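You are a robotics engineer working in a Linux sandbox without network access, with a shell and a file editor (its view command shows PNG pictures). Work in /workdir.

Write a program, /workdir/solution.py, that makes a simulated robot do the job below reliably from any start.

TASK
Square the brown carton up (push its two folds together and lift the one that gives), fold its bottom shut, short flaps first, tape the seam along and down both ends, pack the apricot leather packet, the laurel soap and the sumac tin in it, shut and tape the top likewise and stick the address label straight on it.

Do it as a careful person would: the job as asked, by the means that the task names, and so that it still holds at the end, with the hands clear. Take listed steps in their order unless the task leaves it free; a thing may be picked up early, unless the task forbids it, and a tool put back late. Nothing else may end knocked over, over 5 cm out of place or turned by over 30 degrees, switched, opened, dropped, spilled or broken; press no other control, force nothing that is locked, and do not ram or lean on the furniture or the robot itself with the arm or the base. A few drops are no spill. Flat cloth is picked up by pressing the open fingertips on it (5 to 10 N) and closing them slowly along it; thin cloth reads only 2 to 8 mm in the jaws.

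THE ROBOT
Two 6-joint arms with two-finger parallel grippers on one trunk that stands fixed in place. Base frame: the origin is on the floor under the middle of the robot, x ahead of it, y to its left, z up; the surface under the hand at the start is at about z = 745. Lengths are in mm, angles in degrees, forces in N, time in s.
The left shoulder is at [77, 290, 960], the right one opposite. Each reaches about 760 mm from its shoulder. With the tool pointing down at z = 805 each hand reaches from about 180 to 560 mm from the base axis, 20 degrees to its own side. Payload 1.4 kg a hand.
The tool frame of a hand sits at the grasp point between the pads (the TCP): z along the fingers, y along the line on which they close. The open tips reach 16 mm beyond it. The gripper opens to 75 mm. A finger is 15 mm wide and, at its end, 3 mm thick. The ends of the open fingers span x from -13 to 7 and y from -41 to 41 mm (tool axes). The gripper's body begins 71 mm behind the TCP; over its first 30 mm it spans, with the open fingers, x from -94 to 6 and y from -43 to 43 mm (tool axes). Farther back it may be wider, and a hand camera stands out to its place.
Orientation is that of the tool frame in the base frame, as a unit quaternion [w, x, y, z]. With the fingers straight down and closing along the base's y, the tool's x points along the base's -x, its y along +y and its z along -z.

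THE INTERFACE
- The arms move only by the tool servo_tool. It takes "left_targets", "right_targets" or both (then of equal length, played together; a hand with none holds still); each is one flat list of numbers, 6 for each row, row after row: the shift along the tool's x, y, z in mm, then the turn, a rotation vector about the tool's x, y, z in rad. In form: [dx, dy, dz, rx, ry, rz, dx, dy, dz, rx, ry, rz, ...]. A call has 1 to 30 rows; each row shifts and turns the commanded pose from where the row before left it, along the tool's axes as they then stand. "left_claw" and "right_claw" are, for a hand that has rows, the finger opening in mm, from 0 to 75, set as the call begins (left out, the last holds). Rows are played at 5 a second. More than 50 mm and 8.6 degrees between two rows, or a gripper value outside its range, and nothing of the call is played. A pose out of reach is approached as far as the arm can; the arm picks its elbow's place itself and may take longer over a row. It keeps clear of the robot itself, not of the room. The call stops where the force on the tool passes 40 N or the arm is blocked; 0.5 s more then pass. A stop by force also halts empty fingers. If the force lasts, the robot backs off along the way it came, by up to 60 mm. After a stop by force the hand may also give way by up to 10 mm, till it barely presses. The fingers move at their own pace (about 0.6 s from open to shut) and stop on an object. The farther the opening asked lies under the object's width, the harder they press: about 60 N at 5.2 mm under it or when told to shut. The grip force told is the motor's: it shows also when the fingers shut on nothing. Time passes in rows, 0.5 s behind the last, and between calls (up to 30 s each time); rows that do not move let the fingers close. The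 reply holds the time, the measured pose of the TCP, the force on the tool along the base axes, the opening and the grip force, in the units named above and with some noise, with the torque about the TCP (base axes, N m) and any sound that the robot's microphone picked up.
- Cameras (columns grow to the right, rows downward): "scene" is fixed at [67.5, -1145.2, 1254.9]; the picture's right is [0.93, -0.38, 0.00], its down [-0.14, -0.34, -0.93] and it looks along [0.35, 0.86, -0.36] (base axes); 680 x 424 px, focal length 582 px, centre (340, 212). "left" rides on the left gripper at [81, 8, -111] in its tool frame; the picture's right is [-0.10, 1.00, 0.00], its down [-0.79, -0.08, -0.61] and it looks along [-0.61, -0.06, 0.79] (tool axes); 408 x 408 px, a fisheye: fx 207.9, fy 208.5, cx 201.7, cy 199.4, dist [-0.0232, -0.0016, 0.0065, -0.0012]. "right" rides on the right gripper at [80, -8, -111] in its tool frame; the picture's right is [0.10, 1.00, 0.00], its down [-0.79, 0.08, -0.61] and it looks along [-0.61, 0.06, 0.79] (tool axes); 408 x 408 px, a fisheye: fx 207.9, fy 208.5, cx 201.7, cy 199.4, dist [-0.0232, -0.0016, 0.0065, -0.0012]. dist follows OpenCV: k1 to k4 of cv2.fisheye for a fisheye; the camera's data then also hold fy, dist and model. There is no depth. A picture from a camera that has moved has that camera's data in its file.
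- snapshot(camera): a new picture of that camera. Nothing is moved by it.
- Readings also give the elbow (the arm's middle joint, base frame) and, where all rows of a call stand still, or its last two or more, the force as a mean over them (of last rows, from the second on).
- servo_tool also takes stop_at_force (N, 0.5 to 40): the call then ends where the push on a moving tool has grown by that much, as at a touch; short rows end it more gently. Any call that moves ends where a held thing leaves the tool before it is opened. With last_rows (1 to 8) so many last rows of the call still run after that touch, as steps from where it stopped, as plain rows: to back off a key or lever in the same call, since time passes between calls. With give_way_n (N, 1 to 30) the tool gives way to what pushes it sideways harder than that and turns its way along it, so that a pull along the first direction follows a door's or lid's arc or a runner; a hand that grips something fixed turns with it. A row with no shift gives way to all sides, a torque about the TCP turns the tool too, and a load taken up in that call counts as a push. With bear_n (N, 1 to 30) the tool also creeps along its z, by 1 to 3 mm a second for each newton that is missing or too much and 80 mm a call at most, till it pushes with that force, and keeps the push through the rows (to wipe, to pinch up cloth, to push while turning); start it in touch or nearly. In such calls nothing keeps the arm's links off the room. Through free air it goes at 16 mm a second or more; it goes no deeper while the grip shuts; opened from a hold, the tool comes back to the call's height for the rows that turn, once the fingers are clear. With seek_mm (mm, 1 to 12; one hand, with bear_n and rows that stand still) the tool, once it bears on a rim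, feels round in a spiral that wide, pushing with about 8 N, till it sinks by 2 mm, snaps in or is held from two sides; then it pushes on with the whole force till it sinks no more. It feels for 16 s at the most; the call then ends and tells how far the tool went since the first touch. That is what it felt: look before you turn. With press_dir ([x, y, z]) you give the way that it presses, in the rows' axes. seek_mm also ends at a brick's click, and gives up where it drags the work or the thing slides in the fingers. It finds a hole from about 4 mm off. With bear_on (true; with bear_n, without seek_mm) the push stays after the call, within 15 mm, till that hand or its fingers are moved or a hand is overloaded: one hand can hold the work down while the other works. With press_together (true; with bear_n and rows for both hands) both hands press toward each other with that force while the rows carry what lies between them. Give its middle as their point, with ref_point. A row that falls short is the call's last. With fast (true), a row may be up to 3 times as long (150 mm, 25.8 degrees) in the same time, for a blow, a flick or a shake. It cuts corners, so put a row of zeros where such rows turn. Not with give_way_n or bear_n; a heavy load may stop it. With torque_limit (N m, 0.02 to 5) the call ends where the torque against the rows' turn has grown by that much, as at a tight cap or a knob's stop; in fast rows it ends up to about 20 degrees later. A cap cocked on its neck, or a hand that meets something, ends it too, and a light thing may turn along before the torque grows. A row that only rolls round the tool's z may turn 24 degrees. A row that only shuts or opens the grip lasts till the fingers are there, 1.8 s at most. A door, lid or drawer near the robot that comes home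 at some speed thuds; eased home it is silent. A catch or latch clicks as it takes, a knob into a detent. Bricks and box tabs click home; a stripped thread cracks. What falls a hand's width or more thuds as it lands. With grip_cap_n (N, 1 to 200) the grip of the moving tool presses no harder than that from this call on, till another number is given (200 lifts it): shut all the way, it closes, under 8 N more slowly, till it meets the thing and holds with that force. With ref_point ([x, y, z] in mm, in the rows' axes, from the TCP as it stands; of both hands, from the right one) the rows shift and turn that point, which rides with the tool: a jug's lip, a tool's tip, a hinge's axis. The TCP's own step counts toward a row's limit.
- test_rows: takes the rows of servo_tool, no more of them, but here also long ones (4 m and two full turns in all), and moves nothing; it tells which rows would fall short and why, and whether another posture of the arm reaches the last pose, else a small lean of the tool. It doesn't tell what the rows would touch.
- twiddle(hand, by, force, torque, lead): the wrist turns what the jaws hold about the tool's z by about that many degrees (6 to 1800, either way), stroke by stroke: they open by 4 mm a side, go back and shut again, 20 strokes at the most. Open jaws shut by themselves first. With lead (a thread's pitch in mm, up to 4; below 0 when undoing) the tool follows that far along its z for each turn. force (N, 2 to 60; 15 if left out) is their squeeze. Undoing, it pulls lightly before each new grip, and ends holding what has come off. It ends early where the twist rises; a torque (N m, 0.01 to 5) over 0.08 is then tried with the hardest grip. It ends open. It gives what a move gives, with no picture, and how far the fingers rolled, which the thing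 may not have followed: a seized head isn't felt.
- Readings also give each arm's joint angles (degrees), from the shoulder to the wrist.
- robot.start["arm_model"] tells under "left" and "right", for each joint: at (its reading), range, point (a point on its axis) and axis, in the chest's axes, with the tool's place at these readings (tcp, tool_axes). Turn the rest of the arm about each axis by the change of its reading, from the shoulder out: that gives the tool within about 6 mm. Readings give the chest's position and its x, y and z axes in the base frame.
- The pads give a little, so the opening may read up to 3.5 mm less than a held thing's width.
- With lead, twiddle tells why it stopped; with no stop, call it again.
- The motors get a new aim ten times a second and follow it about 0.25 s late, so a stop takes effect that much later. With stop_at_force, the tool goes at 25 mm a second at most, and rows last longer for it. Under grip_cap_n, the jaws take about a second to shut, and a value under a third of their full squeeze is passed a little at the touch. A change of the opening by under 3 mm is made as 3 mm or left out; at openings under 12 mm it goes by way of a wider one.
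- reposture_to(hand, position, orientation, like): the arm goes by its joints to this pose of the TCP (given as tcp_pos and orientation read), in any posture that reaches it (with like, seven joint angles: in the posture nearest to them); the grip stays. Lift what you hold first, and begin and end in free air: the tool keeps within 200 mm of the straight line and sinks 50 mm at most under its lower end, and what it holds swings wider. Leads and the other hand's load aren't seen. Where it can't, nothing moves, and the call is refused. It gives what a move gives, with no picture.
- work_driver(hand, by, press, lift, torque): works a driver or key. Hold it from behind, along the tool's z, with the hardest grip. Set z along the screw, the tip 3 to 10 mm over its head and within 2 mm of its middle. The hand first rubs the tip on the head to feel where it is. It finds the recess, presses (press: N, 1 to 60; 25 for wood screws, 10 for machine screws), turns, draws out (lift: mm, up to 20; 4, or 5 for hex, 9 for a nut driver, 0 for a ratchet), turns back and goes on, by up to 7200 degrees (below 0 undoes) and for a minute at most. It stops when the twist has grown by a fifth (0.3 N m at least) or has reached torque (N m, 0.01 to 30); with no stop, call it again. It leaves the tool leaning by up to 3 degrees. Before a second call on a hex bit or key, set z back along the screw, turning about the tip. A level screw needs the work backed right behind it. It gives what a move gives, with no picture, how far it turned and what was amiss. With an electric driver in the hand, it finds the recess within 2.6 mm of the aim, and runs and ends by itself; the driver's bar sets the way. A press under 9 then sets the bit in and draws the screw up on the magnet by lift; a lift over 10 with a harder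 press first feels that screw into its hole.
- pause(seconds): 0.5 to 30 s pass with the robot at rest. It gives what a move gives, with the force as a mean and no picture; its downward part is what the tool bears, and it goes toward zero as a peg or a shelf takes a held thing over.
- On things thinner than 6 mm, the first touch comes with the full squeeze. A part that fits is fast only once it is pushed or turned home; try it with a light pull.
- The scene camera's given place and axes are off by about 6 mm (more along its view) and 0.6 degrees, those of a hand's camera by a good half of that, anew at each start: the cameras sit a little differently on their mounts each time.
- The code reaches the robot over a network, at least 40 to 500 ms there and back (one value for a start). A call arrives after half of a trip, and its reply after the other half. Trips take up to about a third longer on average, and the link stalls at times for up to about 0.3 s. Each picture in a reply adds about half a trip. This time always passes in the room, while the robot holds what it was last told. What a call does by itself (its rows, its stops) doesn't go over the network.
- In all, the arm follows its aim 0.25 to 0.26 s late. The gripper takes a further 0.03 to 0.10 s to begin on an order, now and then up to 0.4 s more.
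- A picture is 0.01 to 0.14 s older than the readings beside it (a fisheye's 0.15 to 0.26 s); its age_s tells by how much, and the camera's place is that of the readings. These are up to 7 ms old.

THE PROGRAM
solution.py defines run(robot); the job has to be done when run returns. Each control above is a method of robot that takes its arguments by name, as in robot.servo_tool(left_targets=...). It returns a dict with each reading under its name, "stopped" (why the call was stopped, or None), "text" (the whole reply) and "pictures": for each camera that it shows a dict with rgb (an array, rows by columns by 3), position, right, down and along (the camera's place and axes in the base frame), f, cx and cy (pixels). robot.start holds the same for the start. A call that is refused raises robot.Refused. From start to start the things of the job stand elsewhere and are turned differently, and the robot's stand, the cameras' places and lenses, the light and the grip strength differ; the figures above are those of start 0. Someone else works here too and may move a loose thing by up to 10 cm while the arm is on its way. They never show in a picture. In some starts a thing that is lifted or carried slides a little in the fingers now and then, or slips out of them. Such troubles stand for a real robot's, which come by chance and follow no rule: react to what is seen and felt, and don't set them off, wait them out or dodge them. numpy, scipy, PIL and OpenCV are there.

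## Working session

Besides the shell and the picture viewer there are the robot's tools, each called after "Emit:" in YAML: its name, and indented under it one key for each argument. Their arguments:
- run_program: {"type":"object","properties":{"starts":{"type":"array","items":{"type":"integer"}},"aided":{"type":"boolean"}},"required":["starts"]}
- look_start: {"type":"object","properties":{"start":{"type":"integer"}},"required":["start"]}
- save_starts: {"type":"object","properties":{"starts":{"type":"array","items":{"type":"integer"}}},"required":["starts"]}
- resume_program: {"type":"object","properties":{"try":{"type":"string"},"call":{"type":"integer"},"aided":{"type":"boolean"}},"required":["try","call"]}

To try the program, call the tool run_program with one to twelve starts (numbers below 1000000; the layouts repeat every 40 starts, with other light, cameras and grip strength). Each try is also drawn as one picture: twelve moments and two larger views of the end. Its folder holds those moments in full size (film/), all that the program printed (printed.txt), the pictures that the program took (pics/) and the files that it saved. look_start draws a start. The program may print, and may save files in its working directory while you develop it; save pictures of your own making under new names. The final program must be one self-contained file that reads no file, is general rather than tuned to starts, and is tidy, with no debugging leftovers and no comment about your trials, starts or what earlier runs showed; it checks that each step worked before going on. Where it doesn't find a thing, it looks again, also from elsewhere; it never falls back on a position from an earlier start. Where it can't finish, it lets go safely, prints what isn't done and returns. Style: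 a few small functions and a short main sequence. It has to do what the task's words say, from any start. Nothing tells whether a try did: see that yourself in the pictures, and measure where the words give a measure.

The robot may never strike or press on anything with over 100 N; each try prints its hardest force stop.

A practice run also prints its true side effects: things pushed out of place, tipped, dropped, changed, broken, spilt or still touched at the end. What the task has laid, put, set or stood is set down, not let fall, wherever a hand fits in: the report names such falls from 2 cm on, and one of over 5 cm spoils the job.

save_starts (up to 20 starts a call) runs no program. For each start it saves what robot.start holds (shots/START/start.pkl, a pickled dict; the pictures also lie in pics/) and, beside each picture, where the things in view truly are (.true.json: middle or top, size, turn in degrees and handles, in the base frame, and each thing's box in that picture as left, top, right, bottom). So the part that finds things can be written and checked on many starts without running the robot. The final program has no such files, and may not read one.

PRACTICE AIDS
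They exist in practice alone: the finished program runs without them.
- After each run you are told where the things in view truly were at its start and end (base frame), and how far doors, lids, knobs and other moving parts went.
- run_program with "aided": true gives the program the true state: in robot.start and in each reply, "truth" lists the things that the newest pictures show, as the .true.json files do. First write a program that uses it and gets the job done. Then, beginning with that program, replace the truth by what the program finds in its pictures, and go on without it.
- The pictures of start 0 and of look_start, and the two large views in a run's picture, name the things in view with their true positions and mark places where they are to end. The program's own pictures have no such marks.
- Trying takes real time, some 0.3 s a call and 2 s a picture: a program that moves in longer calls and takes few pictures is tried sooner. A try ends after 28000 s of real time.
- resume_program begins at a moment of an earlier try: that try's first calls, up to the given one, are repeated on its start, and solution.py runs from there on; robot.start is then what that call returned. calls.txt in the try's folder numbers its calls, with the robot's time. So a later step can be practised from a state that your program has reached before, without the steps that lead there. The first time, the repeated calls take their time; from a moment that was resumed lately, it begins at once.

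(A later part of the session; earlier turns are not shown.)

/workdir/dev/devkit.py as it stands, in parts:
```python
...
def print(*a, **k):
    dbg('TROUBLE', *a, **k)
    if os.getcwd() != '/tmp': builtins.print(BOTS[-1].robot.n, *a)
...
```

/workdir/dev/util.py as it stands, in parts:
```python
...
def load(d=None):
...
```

```bash
cd /workdir; python3 - <<'P'
import re,glob,pickle,numpy as np
for r in sorted(glob.glob('runs/089_*')+glob.glob('runs/09[013]_*')):
    st={}; out=[]; ck=0
    for l in open(r+'/dev.txt'):
        m=re.match(r'checkpoint (\d+)',l)
        if m: ck=int(m[1])
        if ck==12 and ':' in l: break
        for k,v in re.findall(r' ([FB]t)(-?\d+)',l):
            if abs(int(v)-st.get(k,0))>1: out.append(f'{ck}:{k}{v}')
            st[k]=int(v)
    try: u=pickle.load(open(r+'/ck_12_pack.pkl','rb'))['known']['upper'][2:].round().astype(int); u2=pickle.load(open(r+'/ck_11_set_upright.pkl','rb'))['known']['upper'][2:].round().astype(int); u0=pickle.load(open(r+'/ck_6_stand_up.pkl','rb'))['known']['upper'][3].round()
    except Exception: continue
    print(r.split('start')[1],u0,u2,u,st.get('Bt'),st.get('Ft'),*out,end=' | ')
P
echo; sed -n '/checkpoint 9_tape/,/checkpoint 12_pack/p' runs/093_start1022/dev.txt | cut -c1-170
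```

```text
159 1.0 [1 4] [2 4] 0 1 7:Ft-1 7:Ft2 8:Bt-1 8:Bt1 | 181 -1.0 [2 7] [3 8] 0 6 7:Ft17 9:Ft7 | 235 -1.0 [2 1] [3 2] 1 1 7:Bt2 7:Ft2 8:Bt-0 8:Bt2 10:Bt-1 11:Bt2 | 65 1.0 [1 4] [5 3] 1 1 7:Bt2 7:Ft2 8:Bt-0 11:Bt1 | 68 3.0 [3 4] [5 3] 2 1 7:Ft2 10:Bt-1 11:Bt2 | 69 0.0 [4 4] [3 5] 2 1 7:Bt2 7:Ft-1 7:Ft2 8:Bt-1 8:Bt1 11:Bt2 | 70 3.0 [0 4] [1 5] 0 1 7:Ft2 8:Bt-1 8:Bt2 8:Ft0 | 72 2.0 [2 4] [1 5] 1 1 7:Ft2 8:Bt-1 11:Bt1 | 74 1.0 [1 4] [1 5] 0 1 7:Bt2 7:Ft2 8:Bt-1 | 76 1.0 [2 2] [1 3] 1 1 7:Bt2 7:Ft2 8:Bt-1 8:Bt1 8:Ft0 9:Ft2 11:Bt1 | 83 0.0 [2 3] [2 5] 1 1 7:Bt2 7:Ft2 8:Bt-0 8:Bt2 10:Bt-1 11:Bt1 | 87 -1.0 [2 2] [3 3] 1 1 7:Ft2 8:Bt-1 11:Bt1 | 105 -2.0 [1 1] [1 1] -1 1 7:Bt2 7:Ft2 8:Bt-0 | 113 -0.0 [1 3] [1 4] -1 1 7:Ft2 8:Bt2 9:Bt0 | 120 2.0 [0 5] [1 5] 0 1 7:Ft2 8:Bt-1 8:Bt2 8:Bt0 | 121 1.0 [1 3] [2 4] 0 1 7:Bt2 7:Ft2 8:Bt-1 | 132 0.0 [-1  5] [-1  8] 0 1 7:Bt2 7:Ft2 8:Bt0 10:Bt-1 | 169 2.0 [0 4] [1 5] 0 1 6:Ft1 7:Bt2 7:Ft2 8:Bt-1 8:Bt1 | 171 -0.0 [1 3] [4 3] 0 1 7:Bt2 7:Ft-1 7:Ft2 8:Bt-0 | 186 0.0 [2 0] [3 3] 0 1 7:Bt2 7:Ft2 8:Bt-0 | 197 2.0 [1 4] [1 3] 0 1 7:Bt2 7:Ft2 8:Bt-1 | 221 1.0 [1 4] [3 2] 1 1 7:Bt2 7:Ft2 8:Bt-1 8:Bt1 11:Bt1 | 86 -1.0 [3 1] [3 3] 1 1 7:Bt2 7:Ft2 8:Bt-1 8:Bt1 11:Bt1 | 118 -0.0 [3 2] [3 3] 1 1 7:Bt2 7:Ft2 8:Bt-0 11:Bt1 | 130 1.0 [3 2] [3 2] 1 1 7:Bt2 7:Ft2 8:Bt-0 10:Bt-1 11:Bt1 | 168 -1.0 [3 0] [3 3] 1 1 7:Bt2 7:Ft-1 7:Ft2 8:Bt-1 8:Bt1 11:Bt1 | 261 2.0 [1 3] [2 2] 1 1 7:Ft-1 7:Ft2 8:Bt-1 8:Bt1 8:Ft-0 11:Bt2 | 42 0.0 [3 2] [4 5] 1 1 7:Bt2 7:Ft2 8:Bt-1 8:Bt1 11:Bt1 | 44 -1.0 [2 0] [2 2] 1 1 7:Bt2 7:Ft2 8:Bt-1 8:Ft0 8:Bt1 10:Bt-1 11:Bt1 | 45 1.0 [3 1] [3 3] 1 1 7:Bt2 7:Ft-1 7:Ft2 8:Bt-1 8:Bt1 11:Bt1 | 56 1.0 [3 3] [3 3] 1 1 7:Bt2 7:Ft2 8:Bt-1 8:Bt1 10:Bt-1 11:Bt1 | 58 1.0 [1 3] [4 5] 0 1 7:Bt2 7:Ft2 8:Bt-1 | 59 2.0 [1 5] [4 5] 1 1 7:Bt2 7:Ft2 8:Bt-1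 8:Bt1 11:Bt1 | 67 -1.0 [3 0] [3 3] 1 1 7:Bt2 7:Ft-1 7:Ft1 8:Bt-2 11:Bt1 | 93 2.0 [4 3] [4 4] 1 1 10:Bt-1 11:Bt1 | 1012 1.0 [2 5] [1 5] 1 1 7:Ft2 11:Bt1 | 1013 0.0 [1 2] [1 3] 0 1 7:Bt2 7:Ft2 8:Bt-1 | 1014 -2.0 [4 0] [4 1] 1 1 7:Ft2 8:Bt-1 8:Bt2 8:Ft0 11:Bt1 | 1015 2.0 [-1  5] [2 4] -1 1 7:Ft2 8:Bt-1 8:Bt2 8:Ft0 8:Ft2 | 1016 2.0 [2 4] [3 4] 1 1 7:Bt2 8:Bt-0 8:Bt3 10:Bt-1 11:Bt1 | 1020 2.0 [1 2] [4 4] 0 1 7:Bt2 7:Ft-1 7:Ft2 8:Bt-0 | 1022 1.0 [2 8] [2 8] 0 6 7:Bt2 7:Ft6 8:Bt-0 | 1023 2.0 [1 2] [1 3] 1 1 7:Bt2 7:Ft2 8:Bt-1 8:Ft0 8:Bt1 11:Bt1 | 1024 2.0 [1 3] [4 3] 1 1 7:Bt2 8:Bt-0 11:Bt1 | 1035 -2.0 [3 1] [3 2] 1 1 7:Bt2 7:Ft-1 7:Ft2 8:Bt-1 8:Bt2 10:Bt-1 11:Bt1 | 1039 2.0 [0 4] [2 4] 1 1 7:Bt2 7:Ft-1 7:Ft2 8:Bt-1 11:Bt1 | 
checkpoint 9_tape at call 365
365  l [ 221.  -85. 1004.] e[1. 1. 1.] a0 P[ 0.1 -0.4 -0.3] w75 r [ 380. -368. 1004.] e[-0. -0.  2.] a0 P[ 0.6 -0.  -1.7] w50
     Bb91 e gun[ 422 -487  779]y-10t0
  call 367 STOP ["left hand out of reach, approached as far as the arm can: row 9 (row 9: the arm would meet the robot's body; short by 15.0 mm and 4.0 degrees)"]
span [[-92.7  79.   29.3]
 [-93.4 -79.7  32.8]]
377 up l [ 412.   51. 1014.] e[-2. -1. -0.] a0 P[-1.7 -7.5  0.7] w67 r [ 374. -100. 1015.] e[0. 0. 0.] a0 P[2.3 7.8 0.6] w67
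     Bb90 C[ 383 -104  921]y-16t90 Ft6
box [0.375, 0.225, 0.375, 0.271]
checkpoint 10_lay_on_end at call 390
390  l [ 343.   48. 1037.] e[-1.  3. -1.] a0 P[-0.7  0.   1.3] w67 r [ 329.  -89. 1036.] e[-2.  0. -1.] a0 P[ 0.1 -0.4  0.8] w67
     C[ 464 -125  858]y76t87 Rb98 Rt1
398 tipped l [327. -16. 978.] e[-1.  2. -1.] a0 P[-0.4  0.2  2.2] w3 r [ 379. -368. 1002.] e[-1. -0.  0.] a0 P[ 0.3  0.1 -0.5] w67
     C[ 410 -157  874]y-167t89
box [0.469, 0.256]
checkpoint 11_set_upright at call 411
411  l [ 366.   10. 1034.] e[0. 2. 1.] a0 P[-1.   0.2  0.9] w34 r [ 343. -121. 1034.] e[-2. -1.  1.] a0 P[ 0.6  0.5 -0.6] w67
     Bt0 C[ 453 -145  802]y-166t90 Rb97
packet [488.6 362.5 740.8] 135.0 1.17 0.66
packet [489.6 361.9 739.6] 135.0 1.18 0.66
428 gripped l [483. 364. 767.] e[-3. -0. -3.] a1 P[ 0.1 -0.2  2.3] w50 r [ 379. -369. 1002.] e[-1. -1.  0.] a0 P[ 0.4  0.2 -0.8] w67
     acket[492 355 760]y135t0
433 in l [439. -99. 783.] e[ 0.  2. -2.] a1 P[ 0.2 -1.1 -1.3] w50 r [ 379. -369. 1002.] e[-1. -1.  0.] a0 P[ 0.4  0.2 -0.8] w67
     Lb92 acket[ 445 -105  775]y-166t18
packet inside 0.63 [  2.2 -31.5 -56.7]
soap [ 318.3 -376.8  742.8] 88.0 1.15 0.62
soap [ 318.  -374.4  741.4] 89.0 1.23 0.71
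451 gripped l [ 379.  368. 1000.] e[-1.  0. -2.] a0 P[-0.3 -0.1  1.5] w61 r [ 314. -380.  771.] e[-4. -1.  1.] a1 P[ 0.3  0.3 -0.2] w46
      soap[ 312 -378  766]y-92t0 Rb90 acket[ 445 -106  762]y-166t0 c tin[ 480 -363  763]y-99t0 e gun[ 423 -487  779]y-10t0
455 in l [ 379.  368. 1000.] e[-1.  1. -2.] a0 P[-0.3 -0.1  1.5] w61 r [422. -41. 789.] e[3. 0. 5.] a1 P[-0.4  0.3 -0.9] w46
      soap[426 -43 785]y-166t14 Lb90
soap inside 1.17 [  2.6  34.4 -56.7]
tin [ 480.6 -359.8  740.4] -0.0 1.11 0.57
tin [ 486.5 -360.7  738.6] 0.0 0.8 0.57
477 gripped l [ 379.  369. 1000.] e[-1.  1. -2.] a0 P[-0.3 -0.2  1.5] w61 r [ 479. -357.  771.] e[ 5. -1.  4.] a1 P[ 0.6 -0.1 -1.6] w53
      soap[434 -35 767]y-163t4 c tin[ 480 -362  763]y-99t0
481 in l [ 379.  369. 1000.] e[-1.  1. -2.] a0 P[-0.3 -0.2  1.5] w61 r [479. -25. 783.] e[2. 1. 1.] a1 P[-0.3 -0.3 -0.1] w53
      soap[429 -36 767]y-164t4 Lt-1 c tin[484 -26 774]y-59t13
tin inside 0.62 [ 59.9  32.1 -56.7]
box [0.484]
checkpoint 12_pack at call 496
```

```bash
cd /workdir && wc -l src/*.py && cat src/g_fold.py
```

```text
   606 src/a_core.py
   191 src/c_vision.py
    98 src/d_survey.py
   120 src/d_trays.py
    55 src/e_carton.py
   242 src/f_square.py
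   255 src/g_fold.py
   356 src/h_tape.py
    98 src/i_turn.py
   115 src/j_pack.py
   145 src/k_label.py
    78 src/m_main.py
  2359 total


# ---------------------------------------------------------------- standing the carton up and folding its flaps

# Where the carton stands while its bottom is shut, and from then on.
PLACES = {"bottom": pose([393, -69, TABLE + 130.5], rz(12.5)), "top": pose([437, -70, TABLE + 59.3], rz(14))}
FLAP_HOLDS = (("left", 35, -1, 0), ("right", 20, 1, 0), ("left", 35, -1, 65), ("near", 46, 1, 12),
              ("right", 35, 1, -65))


def pinch(F, skew, depth, along=0.0, camera=-1):
    """The pose of a hand that holds the flap F from above; its camera is on this side, its tips lean the other way."""
    z = ry(camera * skew) @ -UP
    return F @ tip([along, -BOARD / 2, depth], axes(z, [camera, 0, 0]))


def note_box(bot, B, upper, lower=None, corner=None):
    known = bot.known
    known.update(box=B, upper=np.array(upper, float), lower=known["lower"] if lower is None else lower,
                 corner=known["corner"] if corner is None else corner)
    bot.room["carton"] = panels(B, known["upper"], known["lower"], known["corner"])


def box_state(bot):
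    return [bot.known[key] for key in ("box", "upper", "lower", "corner")]


def doubt(bot):
    """Remembers the carton's present state as one that it may still be in after the next move."""
    B, upper, lower, corner = box_state(bot)
    bot.known["maybe"].append((B, upper.copy(), lower, corner))


def see_box(bot, bend=6, favour=0.01):
    """Measures where the carton stands, how square it is and how its upper flaps stand; returns the pictures.

    Of the states that it may be in, the one that fits best is taken, with a favour for the one that is expected.
    If none fits well, it is sought round about.
    """
    def measure(B, upper, lower, corner):
        def state(x):
            return moved(B, x), upper + x[5:] * (list(upper) != SHUT), lower, corner + x[4]

        x, quality = fit(views, lambda x: faces(*state(x)), (8, 8, 4, 2, 4, *[bend] * 4))
        return quality, state(x)

    views = look_round(bot, at(bot.known["box"], [0, 0, 50]))
    states = [box_state(bot), *bot.known["maybe"]]
    found = [measure(*state) for state in states]
    if max(quality for quality, _ in found) < 0.39 + 0.03 * bot.tries:
        found += [measure(search(views, B, faces(np.eye(4), *shape))[0], *shape) for B, *shape in states]
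    qualities = [quality + favour * (k % len(states) == 0) for k, (quality, _) in enumerate(found)]
    dbg("box", np.round(qualities, 3).tolist())
    if max(qualities) < 0.31:
        raise Trouble("the carton is not to be seen")
    note_box(bot, *found[np.argmax(qualities)][1])
    bot.known["maybe"] = []
    return views


def stand_up(bot):
    """Takes the carton by its bent flap and stands it on its top flaps, bottom up."""
    def holding(B, sag=0):
        return pinch(flap(B, "left", bent - sag, corner), 38, 38)

    if "box" not in bot.known:
        note_box(bot, tube(bot.known["carton"], bot.known["corner"]), (0, 0, bot.known["bent"], 0), (0, 0, 0, 0))
    (start, (_, _, bent, _), _, corner), end = box_state(bot), PLACES["bottom"]
    if start[2, 2] > 0.5:
        return
    bot.meet(back(holding(start), 70), REST, (50, None))
    bot.move(left=holding(start), speed=60)
    if bot.grip("left", 0, 6, grip_cap_n=30) < 1.5:
        raise Trouble("the bent flap is not between the fingers")
    bot.arm["left"].carry("carton", 0.8, at(inv(holding(start)), start[:3, 3]))
    doubt(bot)
    note_box(bot, end, bot.known["upper"])
    way, turns = [], [heading(B[:3, 0]) for B in (start, end)]
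    for s in np.linspace(0, 1, 9):
        B = pose(blend(start, end, s)[:3, 3] + np.sin(np.pi * s) * np.array([-40, 60, 0]),
                 rz(turns[0] + s ** 1.5 * (turns[1] - turns[0])) @ rx(90 - 90 * s))
        B[2, 3] = TABLE + 30 + np.abs(B[2, :3]) @ [114, 79, 131]
        way.append(holding(B, 4 * s))
    bot.move(left=way, speed=100, spin=25, hold=3)
    bot.move(left=shifted(holding(end, 2), 3 * UP), speed=30)
    bot.arm["left"].carry()
    bot.move(left=shifted(holding(end), 2 * UP), hold=2)
    bot.grip("left", 40, grip_cap_n=200)
    bot.move(left=back(holding(end), 60))
    see_box(bot)
    if bot.known["box"][2, 2] < 0.5:
        raise Trouble("the carton does not stand")


def on_flap(bot, name, skew, camera, along, most=90):
    """The pose in which the left hand pinches an upper flap, and lets it lean inward by so much at most."""
    B, upper, _, corner = box_state(bot)
    return pinch(flap(B, name, min(upper[WALLS.index(name)], most), corner), skew, 41, along, camera)


def hold_flap(bot, name, skew, camera, along, most=90):
    if bot.arm["left"].thing != name:
        let_go(bot, "left")
        bot.grip("left", 40, 3)
        rise = -on_flap(bot, name, 0, camera, along)[:3, 2]
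        ways = ([shifted(back(on_flap(bot, name, skew + more, camera, along), out), up * rise)]
                for more, out, up in ((0, 35, 35), (15, 45, 22), (0, 60, 0)))
        bot.meet(bot.choose("left", ways, ("right",), enough=25, least=-10)[0], REST)
        bot.move(left=on_flap(bot, name, skew, camera, along, most), speed=60)
        if bot.grip("left", 0, 5) < 1.5:
            raise Trouble(f"the {name} flap is not between the fingers")
        bot.arm["left"].carry(name)


def let_go(bot, side, width=34, away=60):
    """Opens a hand that holds something, and draws it back."""
    arm = bot.arm[side]
    if arm.thing:
        arm.carry()
        bot.move(**{side: arm.goal, side + "_push": 0 * UP})
        bot.grip(side, max(width, min(arm.width + 16, 75)), grip_cap_n=200)
        bot.move(**{side: back(arm.goal, away)})


def centre_box(bot):
    """Slides the standing carton back to its working place by a flap, if it has strayed from there."""
    def ease(hold):
        grip = on_flap(bot, *hold)
        return min(bot.ease("left", [back(grip, 60), grip, to @ inv(B) @ grip], ("right", "carton")), 20)

    B, upper, lower, _ = box_state(bot)
    place = PLACES["top" if lower[0] > 45 else "bottom"]
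    to = pose([*place[:2, 3], B[2, 3]], place[:3, :3])
    far, askew = gap(B, to)
    if (far > 25 - 5 * bot.tries or askew > 5 - bot.tries) and list(upper) != SHUT:
        dbg("centre", B[:3, 3], heading(B[:3, 0]), [round(ease(hold)) for hold in FLAP_HOLDS])
        holds = [hold for hold in FLAP_HOLDS if upper[WALLS.index(hold[0])] < 80]
        hold_flap(bot, *max(holds or FLAP_HOLDS, key=ease))
        bot.move(left=to @ inv(B) @ bot.arm["left"].goal, speed=30, spin=10, hold=3)
        note_box(bot, to, upper)
        let_go(bot, "left")
        see_box(bot)


def error(arm):
    """How far the point where the hand pushes lies from where it is meant to be."""
    return at(arm.true(), arm.contact) - at(arm.goal, arm.contact)


def bend(bot, side, name, turns, play=0):
    """Pushes a flap inward while the other hand holds the carton, keeps it there till it has set, and lets it back.

    The turns are the hand's bearing, tilt and roll at the start, half way and at the end. A short flap is pushed with
    shut fingers and folded far enough to spring back to level; a long one is pushed with one finger's pad.
    """
    def touch(angle):
        R = B[:3, :3] @ hand(*(np.interp(angle, [0, to / 2, to], values) for values in zip(*turns)))
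        slack = play * np.clip((100 - angle) / 20, -1, 1) * np.clip(angle / 15, 0, 1) * B[:3, 0]
        return shifted(touching(flap(B, name, angle, corner), R, 56, 9 * short, finger, opening), give + slack)

    def press(angle, aside=0):
        """Tells by how many degrees the flap lags, and by how far the finger has slid toward the flap's edge."""
        F = flap(B, name, angle - np.clip(lag, 0, 20), corner)
        force = np.interp(angle - start, [0, 22, 90, 155], [0, 4.6, 4.6, 3.6]) * (1 if short else 1.5)
        inward = np.interp(angle, [-10, 15, 50], [0, 1.5 if short else 3, 0])
        push = F[:3, :3] @ [aside, -force - more, outward - inward]
        if holder.thing:
            holder.contact = at(inv(holder.goal), at(touch(angle), pusher.contact))
        bot.move(**{side: touch(angle), side + "_push": push, other(side): holder.goal,
                    other(side) + "_push": -push * [0.8, 0.8, 0]}, speed=45)
        moved_by = error(holder) * [1, 1, 0] - give
        give[:] += 0.7 * moved_by
        give[:] *= 14 / max(np.linalg.norm(give), 14)
        _, behind, beyond = (error(pusher) - moved_by) @ flap(B, name, angle, corner)[:3, :3]
        dbg(f"{angle:.0f}:{behind:.0f}/{beyond:.0f}", end=" ")
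        if abs(beyond) > 32 or np.linalg.norm(moved_by) > 24:
            raise Trouble(f"the finger has slid off the {name} flap")
        if behind < -35 and angle < 90:
            upper[k] = start - 28
            raise Trouble(f"the finger has missed the {name} flap")
        return behind, beyond

    (B, upper, _, corner), k, give = box_state(bot), WALLS.index(name), np.zeros(3)
    pusher, holder, start = bot.arm[side], bot.arm[other(side)], upper[k]
    short, to, opening, finger = (True, 166 - 8 * k, 0, 0) if k < 2 else (False, 90, 50, 1 if side == "left" else -1)
    doubt(bot)
    pusher.carry(contact=(-1, finger * opening / 2, 14))
    bot.go(side, back(touch(start - 10), 35), opening)
    bot.move(**{side: touch(start - 10)}, speed=60)
    angle, lag, more, outward, asides = start - 5, 0, 0, 0, itertools.cycle((2.5, -2.5, 4, -4))
    for _ in range(26):
        last, angle = angle, min(to, angle + 15 - np.clip(lag - 3, 0, 15))
        lag, slid = press(angle, next(asides) if angle < last + 6 and angle < to else 0)
        if angle > 20 and abs(lag) < 12:
            upper[k] = max(upper[k], 0.6 * angle)
        more = np.clip(more + 0.1 * lag, 0 if angle < 100 else -1.5, 4)
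        outward = np.clip(outward - 0.1 * slid * (angle > 35), -2.5, 2.5)
        if last == to and abs(lag) < (12 if short else 18):
            break
    else:
        raise Trouble(f"the {name} flap does not fold")
    bot.robot.pause(seconds=25)
    upper[k] = 0.6 * to
    note_box(bot, B, upper)
    way = [touch(angle) for angle in np.linspace(to, 0.6 * to - 12, 5)]
    bot.move(**{side: way[1], other(side): holder.goal}, left_push=0 * UP, right_push=0 * UP, speed=60)
    bot.move(**{side: way[2:] + [shifted(way[-1], 25 * UP)]}, speed=80)
    pusher.carry()
    snap(bot, "free")


def fold_short(bot):
    """Folds the two short flaps in, and looks that they stay down."""
    centre_box(bot)
    if bot.known["upper"][0] < 80:
        hold_flap(bot, "near", 46, 1, 12)
        bend(bot, "right", "far", [(8, 48, -4), (13, 19, 0), (0, 30, 0)])
    if bot.known["upper"][1] < 80:
        hold_flap(bot, "left", 20, -1, 65, most=-8)
        bend(bot, "right", "near", [(43, 19, -43), (27, 22, -27), (51, 13, -51)], play=4)
    let_go(bot, "left")
    see_box(bot, bend=10)
    if bot.known["upper"][:2].min() < 80:
        raise Trouble("a short flap still stands up")


def backstop(bot):
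    """The right hand's poses with its open fingertips just short of the carton's right wall, and against it."""
    def ways():
        for bearing, roll in ((90, 0), (80, 14), (82, 0), (72, 0), (62, 0)):
            R = hand(bearing, 46, roll)
            T = tip([0, -84 - 35 * abs(R[1, 1]), 43 - 17 * abs(R[2, 1])], R)
            yield [bot.known["box"] @ shifted(T, [0, y, 0]) for y in (-25, 0)]

    return bot.choose("right", ways(), {"left", *bot.room} - {"trunk"}, enough=1, least=-1)


def fold_long(bot):
    """Folds the two long flaps over the short ones; they spring back half way."""
    centre_box(bot)
    if bot.known["upper"][3] < 40:
        hold_flap(bot, "left", 20, -1, 65)
        bend(bot, "right", "right", [(55, 40, -52)] * 3)
        let_go(bot, "left")
    if bot.known["upper"][2] < 40:
        clear, against = backstop(bot)
        bot.arm["right"].carry(contact=(-6, 0, 14))
        bot.go("right", clear, 70)
        bot.move(right=against, speed=50)
        bend(bot, "left", "left", [(-55, 40, 52)] * 3)
        bot.move(right=clear)
        bot.arm["right"].carry()
    see_box(bot, bend=10)
    if bot.known["upper"][2:].min() < 40:
        raise Trouble("a long flap still stands up")
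```

```bash
cd /workdir && cat src/m_main.py && cat src/f_square.py
```

```text
# ---------------------------------------------------------------- the job

STEPS = {
    "looking over the table": (survey, make_room, rack_gun),
    "squaring the carton up": (hook_flap, lift_wall, push_folds, stand_up),
    "folding its bottom shut": (fold_short, fold_long),
    "taping its bottom": (tape,),
    "turning it over": (lay_on_end, set_upright),
    "packing it": (pack,),
    "folding its top shut": (fold_short, fold_long),
    "taping its top": (tape,),
    "sticking the label on": (stick_label,),
}
TIDYING = {
    "clearing the trays' places": (put_gun, push_carton_aside),
    "putting the tape gun back": (return_gun,),
    "putting the trays back": (return_trays,),
}


def free_hand(bot, side):
    """Stops pushing, puts down what the hand holds (but for the gun and the label) and draws the hand back."""
    arm = bot.arm[side]
    bot.move(**{side: arm.true(), side + "_push": 0 * UP}, stop_at_force=40)
    if arm.thing == "gun":
        roller = at(arm.goal, arm.contact)
        out = shifted(arm.goal, 15 * unit(roller - bot.known.get("box", arm.goal)[:3, 3]))
        bot.move(right=[out, shifted(out, np.clip(TABLE + 270 - roller[2], 0, 150) * UP)], stop_at_force=40)
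        return
    if arm.thing != "label":
        if arm.weight:
            bot.move(**{side: shifted(arm.goal, (TABLE + 20 - arm.goal[2, 3]) * UP)}, speed=25, stop_at_force=8)
        if arm.thing or 1.5 < arm.width < 30:
            bot.grip(side, min(arm.width + 20, 75), grip_cap_n=200)
        arm.carry()
    ways = ([shifted(back(arm.goal, out), up * UP)] for out, up in ((70, 0), (50, 50), (0, 70), (30, 0)))
    bot.move(**{side: bot.choose(side, ways, least=-30)}, speed=50, stop_at_force=25)


def park(bot, side):
    if side == "right":
        put_gun(bot)
    bot.go(side, REST)


def retreat(bot):
    """Gets both hands clear of the work; one may have to wait for the other."""
    for action, side in itertools.product((free_hand, park, park), SIDES[::-1]):
        with contextlib.suppress(Trouble, bot.robot.Refused):
            action(bot, side)


def persist(bot, action):
    """Does one action, which checks its own result; after a failure, looks at the carton anew and tries again."""
    for bot.tries in range(4):
        try:
            if bot.tries and "corner" in bot.known:
                see_box(bot, bend=10) if "box" in bot.known else see_tube(bot)
            action(bot)
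            return True
        except (Trouble, bot.robot.Refused) as trouble:
            print(f"{action.__name__}: {trouble}")
            dbg([f.name for f in traceback.extract_tb(trouble.__traceback__)][1:])
            snap(bot, "trouble")
            retreat(bot)
    return False


def run(robot):
    bot, missing = Robot(robot), []
    for name, actions in STEPS.items():
        if missing or not all(persist(bot, action) for action in actions):
            missing.append(name)
    missing += [name for name, actions in TIDYING.items() if not all(persist(bot, action) for action in actions)]
    retreat(bot)
    print("Not done: " + "; ".join(missing) if missing else "Done.")


# ---------------------------------------------------------------- squaring the carton up

def facing(C, bearing, tilt, roll=0):
    """A hand's orientation, with its bearing counted from the way the lying carton's top points."""
    return C[:3, :3] @ hand(90 + bearing, tilt, roll)


def at_edge(C, tilt, v, z, opening=28):
    """The right hand with its lower fingertip at the near edge of the flat carton C."""
    R = facing(C, np.clip(-70 - heading(C[:3, 0]), 0, 15), tilt, -90)
    return tip(at(C, [115, v, z]), R, y=-np.sign(R[2, 1]) * (opening / 2 + 1.5))


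def at_flap(C, dip, radius, corner, bent=None):
    """The right hand on the upper long flap, when that is bent up and the walls have opened to the corner angle."""
    p = [-35, -55.5, 9] + rx(bent or -dip) @ [0, -radius, 0] + ry(-corner) @ [150, 0, 0]
    return tip(at(C, p), C[:3, :3] @ rx(-dip) @ rz(25) @ hand(90, 90, -90))


def on_flat(C, z):
    """The left hand on the middle of the flat carton."""
    p = at(C, [52, 13, z])
    return tip(p, facing(C, -25, max(25, tilt_for("left", p))))


def at_left_fold(C, u, z, lean, v=0):
    return tip(at(C, [u, v, z]), C[:3, :3] @ ry(-lean) @ hand(90, 10))


def on_left_wall(C, corner, height):
    u, _, z = [-110, 0, BOARD] + ry(-corner) @ [15, 0, BOARD + height]
    return at_left_fold(C, u, z, 14, -40)


def at_right_fold(C, corner, lean, slide=0.0):
    edge = [110 + slide + BOARD * np.sin(np.radians(corner)), 5, BOARD + 2] + ry(-corner) @ [150, 0, 0]
    tilt = np.interp(lean, [12, 40], [max(15, tilt_for("right", at(C, [265, 0, 0]))), 32])
    R = C[:3, :3] @ ry(-lean) @ hand(90, tilt)
    return pose(at(C, edge) - R @ [-1, 4.5, -2], R)


def over_right_fold(C, corner):
    return shifted(at_right_fold(C, corner, 10, 14), 30 * UP)


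def see_flat(bot):
    C = bot.known["carton"]
    views = [peek(bot, side, at(C, [u, -20, 0]), 300) for side, u in zip(SIDES, (-30, 190))]
    C, score, quality = find(views, "carton", near=C[:2, 3], reach=(330, 400))
    dbg("flat", C[:2, 3], heading(C[:3, 0]).round(), round(score, 2), round(quality, 2))
    if score < 0.8 or quality < 0.35:
        raise Trouble("the flat carton is not to be seen")
    return note(bot, "carton", C)


def handiness(bot, C):
    """The least room that the flat carton and the hands that open it would have at C."""
    poses = {"left": [on_flat(C, 50), at_left_fold(C, -126, 0, 5), on_left_wall(C, 2, 0)],
             "right": [at_edge(C, 44, -145, 0), at_edge(C, 44, -145, 32), at_flap(C, 48, 98, 2, -29),
                       at_flap(C, 48, 40, 48), at_right_fold(C, 13, 10, 14), over_right_fold(C, 15),
                       at_right_fold(C, 148, 40, 135)]}
    rim = at(C, outline(THINGS["carton"][3][:1])[0])
    return min(bot.spaces(rim, ("table", "carton")).min() + 4,
               *[bot.ease(side, [T], ("table", "carton", other(side))) for side in SIDES for T in poses[side]])


def roomy_place(bot, C):
    """The place near C where the flat carton can best be opened."""
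    def worth(T):
        return min(handiness(bot, T), 20) - np.dot(gap(C, T), (0.02, 0.05))

    rng, best = np.random.default_rng(0), pose([465, C[1, 3], TABLE], rz(-82))
    most = worth(best)
    for scale in np.geomspace(40, 4, 300):
        T = moved(best, rng.normal(0, scale * np.array([0.6, 1, 0.25, 0])))
        most, best = max((most, best), (worth(T), T), key=lambda pair: pair[0])
    dbg("roomy", best[:2, 3], heading(best[:3, 0]).round(), round(handiness(bot, best)), "now", round(handiness(bot, C)))
    return best


def slide_flat(bot, C, to):
    """Presses on the flat carton with both hands and slides it."""
    def hands(T, z):
        places = zip(SIDES, at(T, [[-30, 0, z], [190, 0, z]]), at(C, [[-30, 0, z], [190, 0, z]]))
        return {side: tip(p, hand(bot.arm[side].bearing(first) / 2, max(15, tilt_for(side, p))), x=4)
                for side, p, first in places}

    bot.meet(**hands(C, 50), claws=(50, 50))
    bot.move(**hands(C, 11), speed=60)
    bot.move(**hands(C, 11), left_push=-4 * UP, right_push=-4 * UP, hold=1)
    ways = {side: hands(to, 0)[side][:3, 3] - T[:3, 3] for side, T in hands(C, 0).items()}
    drag = {side + "_push": 1.6 * way / max(np.linalg.norm(way), 15) - 4 * UP for side, way in ways.items()}
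    bot.move(**hands(blend(C, to, 0.15), 11), **drag, speed=30)
    beyond = shifted(to, 12 * unit(sum(ways.values())))
    bot.move(**hands(beyond, 11), speed=40, hold=2)
    bot.move(**hands(beyond, 11), left_push=0 * UP, right_push=0 * UP, hold=1)
    bot.move(**hands(beyond, 60), left_claw=0, right_claw=0)
    note(bot, "carton", to)


def lay_out(bot):
    """Slides the flat carton to where both hands can work on it."""
    bot.meet(REST, REST, (0, 0))
    C = see_flat(bot)
    to = roomy_place(bot, C)
    for _ in range(4):
        now = handiness(bot, C)
        if now > min(handiness(bot, to) - 5, 10) or now > 1 and gap(C, to)[0] < 15:
            break
        slide_flat(bot, C, to)
        C = see_flat(bot)
    return C


def easiest(bot, angles, poses):
    """The first of the angles at which the right hand gets through its poses with ease, else the best."""
    return max(angles, key=lambda angle: min(bot.ease("right", poses(angle), ("table", "carton", "left")), 6))


def hook_flap(bot):
    """Hooks a finger under the upper long flap where it overhangs, pinches it and bends it up."""
    def bent(angle):
        _, v, height = rx(-angle) @ [0, -68, 0]
        return at_edge(C, min(tilt, 90 - angle), v - 55.5, z + 6 + height, 4)

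    C, right = lay_out(bot), bot.arm["right"]
    tilt = easiest(bot, (48, 44, 40, 36), lambda tilt: [at_edge(C, tilt, -143, z) for z in (32, -2)])
    edge = functools.partial(at_edge, C, tilt)
    bot.meet(on_flat(C, 50), edge(-143, 32), (50, 28))
    bot.move(left=on_flat(C, 22), right=edge(-143, 12))
    bot.move(left=on_flat(C, 9), right=edge(-143, -2), speed=30)
    bot.move(left=on_flat(C, 9), right=edge(-143, -2), left_push=-20 * UP, right_push=-2 * UP, hold=2)
    z = right.true()[2, 3] - edge(-143, 0)[2, 3]
    bot.move(right=edge(-144, z + 3), right_push=0 * UP, speed=20)
    bot.move(right=edge(-126, z + 2.5), speed=20)
    bot.move(right=edge(-123, z + 7), right_push=6 * C[:3, 1], speed=10)
    bot.move(right=edge(-123, z + 12, 4), right_claw=0, right_push=4 * C[:3, 1] + 2 * UP, speed=15, hold=3)
    dbg("tilt", tilt, "z", z, "width", right.width)
    for angle in (15, 30, 45, 60):
        if 2 < right.width < 8.5:
            bot.move(right=bent(angle), right_push=5 * C[:3, :3] @ rx(-angle) @ UP, speed=15)
    caught = 2 < right.width < 8.5
    snap(bot, "bent")
    bot.move(right=bent(32 if caught else 3), right_push=0 * UP, speed=40)
    bot.grip("right", 20)
    bot.move(left=on_flat(C, 50), right=back(right.goal, 35), left_push=0 * UP, speed=60)
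    if not caught:
        raise Trouble("the fingers do not get under the flap")
    bot.known.update(corner=2, bent=-29)


def lift_wall(bot):
    """Lifts the upper wall by its bent flap while the left hand rides on the left wall, so that the folds give."""
    C, start, bent = (bot.known[key] for key in ("carton", "corner", "bent"))
    if start > 7:
        return
    dip = easiest(bot, (44, 48, 52, 56), lambda dip: [at_flap(C, dip, 98, start, bent), at_flap(C, dip, 40, 46)])
    left, right = functools.partial(on_left_wall, C), functools.partial(at_flap, C, dip)
    bot.meet(left(start, 35), right(98, start, bent), (0, 36))
    bot.move(left=left(start, 0), right=right(58, start, bent), speed=40)
    bot.move(left=left(start, -2), right=right(40, start), left_push=-8 * UP, speed=30)
    if bot.grip("right", 0, 5) > 1.5:
        for corner in (15, 30, 46):
            normal = C[:3, :3] @ ry(-corner) @ UP
            bot.move(left=left(corner, -2), right=right(40, corner), left_push=-8 * normal, right_push=3.5 * normal,
                     speed=30)
        snap(bot, "lifted")
    bot.move(left=left(18, 0), right=right(40, 18), left_push=0 * UP, right_push=0 * UP, speed=40)
    bot.grip("right", 30)
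    bot.move(left=left(18, 50), right=back(bot.arm["right"].goal, 50), speed=60)
    note_tube(bot, C, 10)
    see_tube(bot)
    if bot.known["corner"] <= 7:
        raise Trouble("the carton stays flat")


def tube_parts(C, corner, bent):
    return panels(tube(C, corner), (0, 0, bent, 0), (0, 0, 0, 0), corner)


def note_tube(bot, C, corner, bent=None):
    bot.known.update(carton=C, corner=corner, bent=bent or bot.known["bent"])
    bot.room["carton"] = tube_parts(C, corner, bot.known["bent"])


def see_tube(bot, spread=8):
    """Measures where the carton lies on its front wall, how far it is open and how far its flap is bent."""
    def measure(C, corner):
        x, quality = fit(views, lambda x: tube_parts(moved(C, x), corner + x[4], bent + x[5]),
                         (spread, spread, spread / 2, 2, spread / 2, 8))
        return quality, moved(C, x * [1, 1, 1, 0, 0, 0]), corner + x[4], bent + x[5]

    C, corner, bent = (bot.known[key] for key in ("carton", "corner", "bent"))
    views = [peek(bot, side, at(tube(C, corner), [u, 0, 90]), 300) for side, u in zip(SIDES, (-60, 60))]
    best = measure(C, corner)
    for guess, enough in ((corner, 0.43), (10, 0.36), (30, 0.36), (55, 0.36), (90, 0.36)):
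        if best[0] < enough:
            found = measure(search(views, C, tube_parts(np.eye(4), guess, bent))[0], guess)
            best = max(best, found, key=lambda result: result[0])
    if best[0] < 0.3:
        raise Trouble("the carton is not to be seen")
    note_tube(bot, *best[1:])


def push_folds(bot):
    """Pushes the two folds together and lifts the right one over, far enough for the walls to stay square."""
    lift_wall(bot)
    C, start, arm = bot.known["carton"], bot.known["corner"], bot.arm["left"]
    left, right = functools.partial(at_left_fold, C), functools.partial(at_right_fold, C)
    if start > 81:
        return
    bot.meet(left(-126, 40, 5), over_right_fold(C, start), (0, 0))
    arm.carry(contact=(-1, 0, 16))
    bot.move(left=left(-124, -4, 5), right=right(start, 10, 12), left_push=-UP, speed=40, hold=2)
    floor = at(inv(C) @ arm.true(), arm.contact)[2]
    dbg("floor", floor)
    bot.move(left=left(-114, floor, 5), right=right(start, 10), left_push=0 * UP, speed=20)
    for corner, force, z, lean, over, slide in (
            (start + 2, 7, 0, 5, 10, 0), (22, 9, 0, 5, 12, 0), (40, 7, 1, 5, 18, 0),
            (62, 5.3, 9, 12, 28, 0), (76, 5, 12, 24, 33, 65), (92, 4.7, 12, 35, 38, 135)):
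        if corner > start:
            push = force * C[:3, :3] @ unit(ry(-corner) @ [150, 0, 0] + [220, 0, 0])
            down = (z > 5) * force / np.tan(np.radians(corner))
            bot.move(left=left(slide - 113, floor + z, lean), right=right(corner, over, slide),
                     left_push=push * [1, 1, 0] - down * UP, right_push=-push, speed=40)
            note_tube(bot, C @ pose([slide, 0, 0]), max(start, 0.6 * corner))
    bot.move(left=left(slide - 113, floor + z, 35), right=right(96, 40, slide), left_push=0 * UP,
             right_push=-3.5 * C[:3, 0] - 8 * UP, speed=10)
    bot.move(left=[left(slide - 150, 50, 35), left(slide - 270, 190, 25)])
    arm.carry()
    for corner, side, down in ((110, 1.8, 8), (130, 1, 7), (148, 0, 6)):
        bot.move(right=right(corner, 40, slide), right_push=-side * C[:3, 0] - down * UP, speed=40, hold=2)
    bot.robot.pause(seconds=4)
    snap(bot, "over")
    bot.move(right=[right(corner, 40, slide) for corner in (130, 110, 90)], right_push=0 * UP, speed=60)
    bot.move(right=shifted(right(90, 30, slide + 30), 30 * UP))
    note_tube(bot, C @ pose([slide - 30, 7, 0]), 92)
    see_tube(bot, 12)
    if bot.known["corner"] <= 81:
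        raise Trouble("the carton is not square")
```

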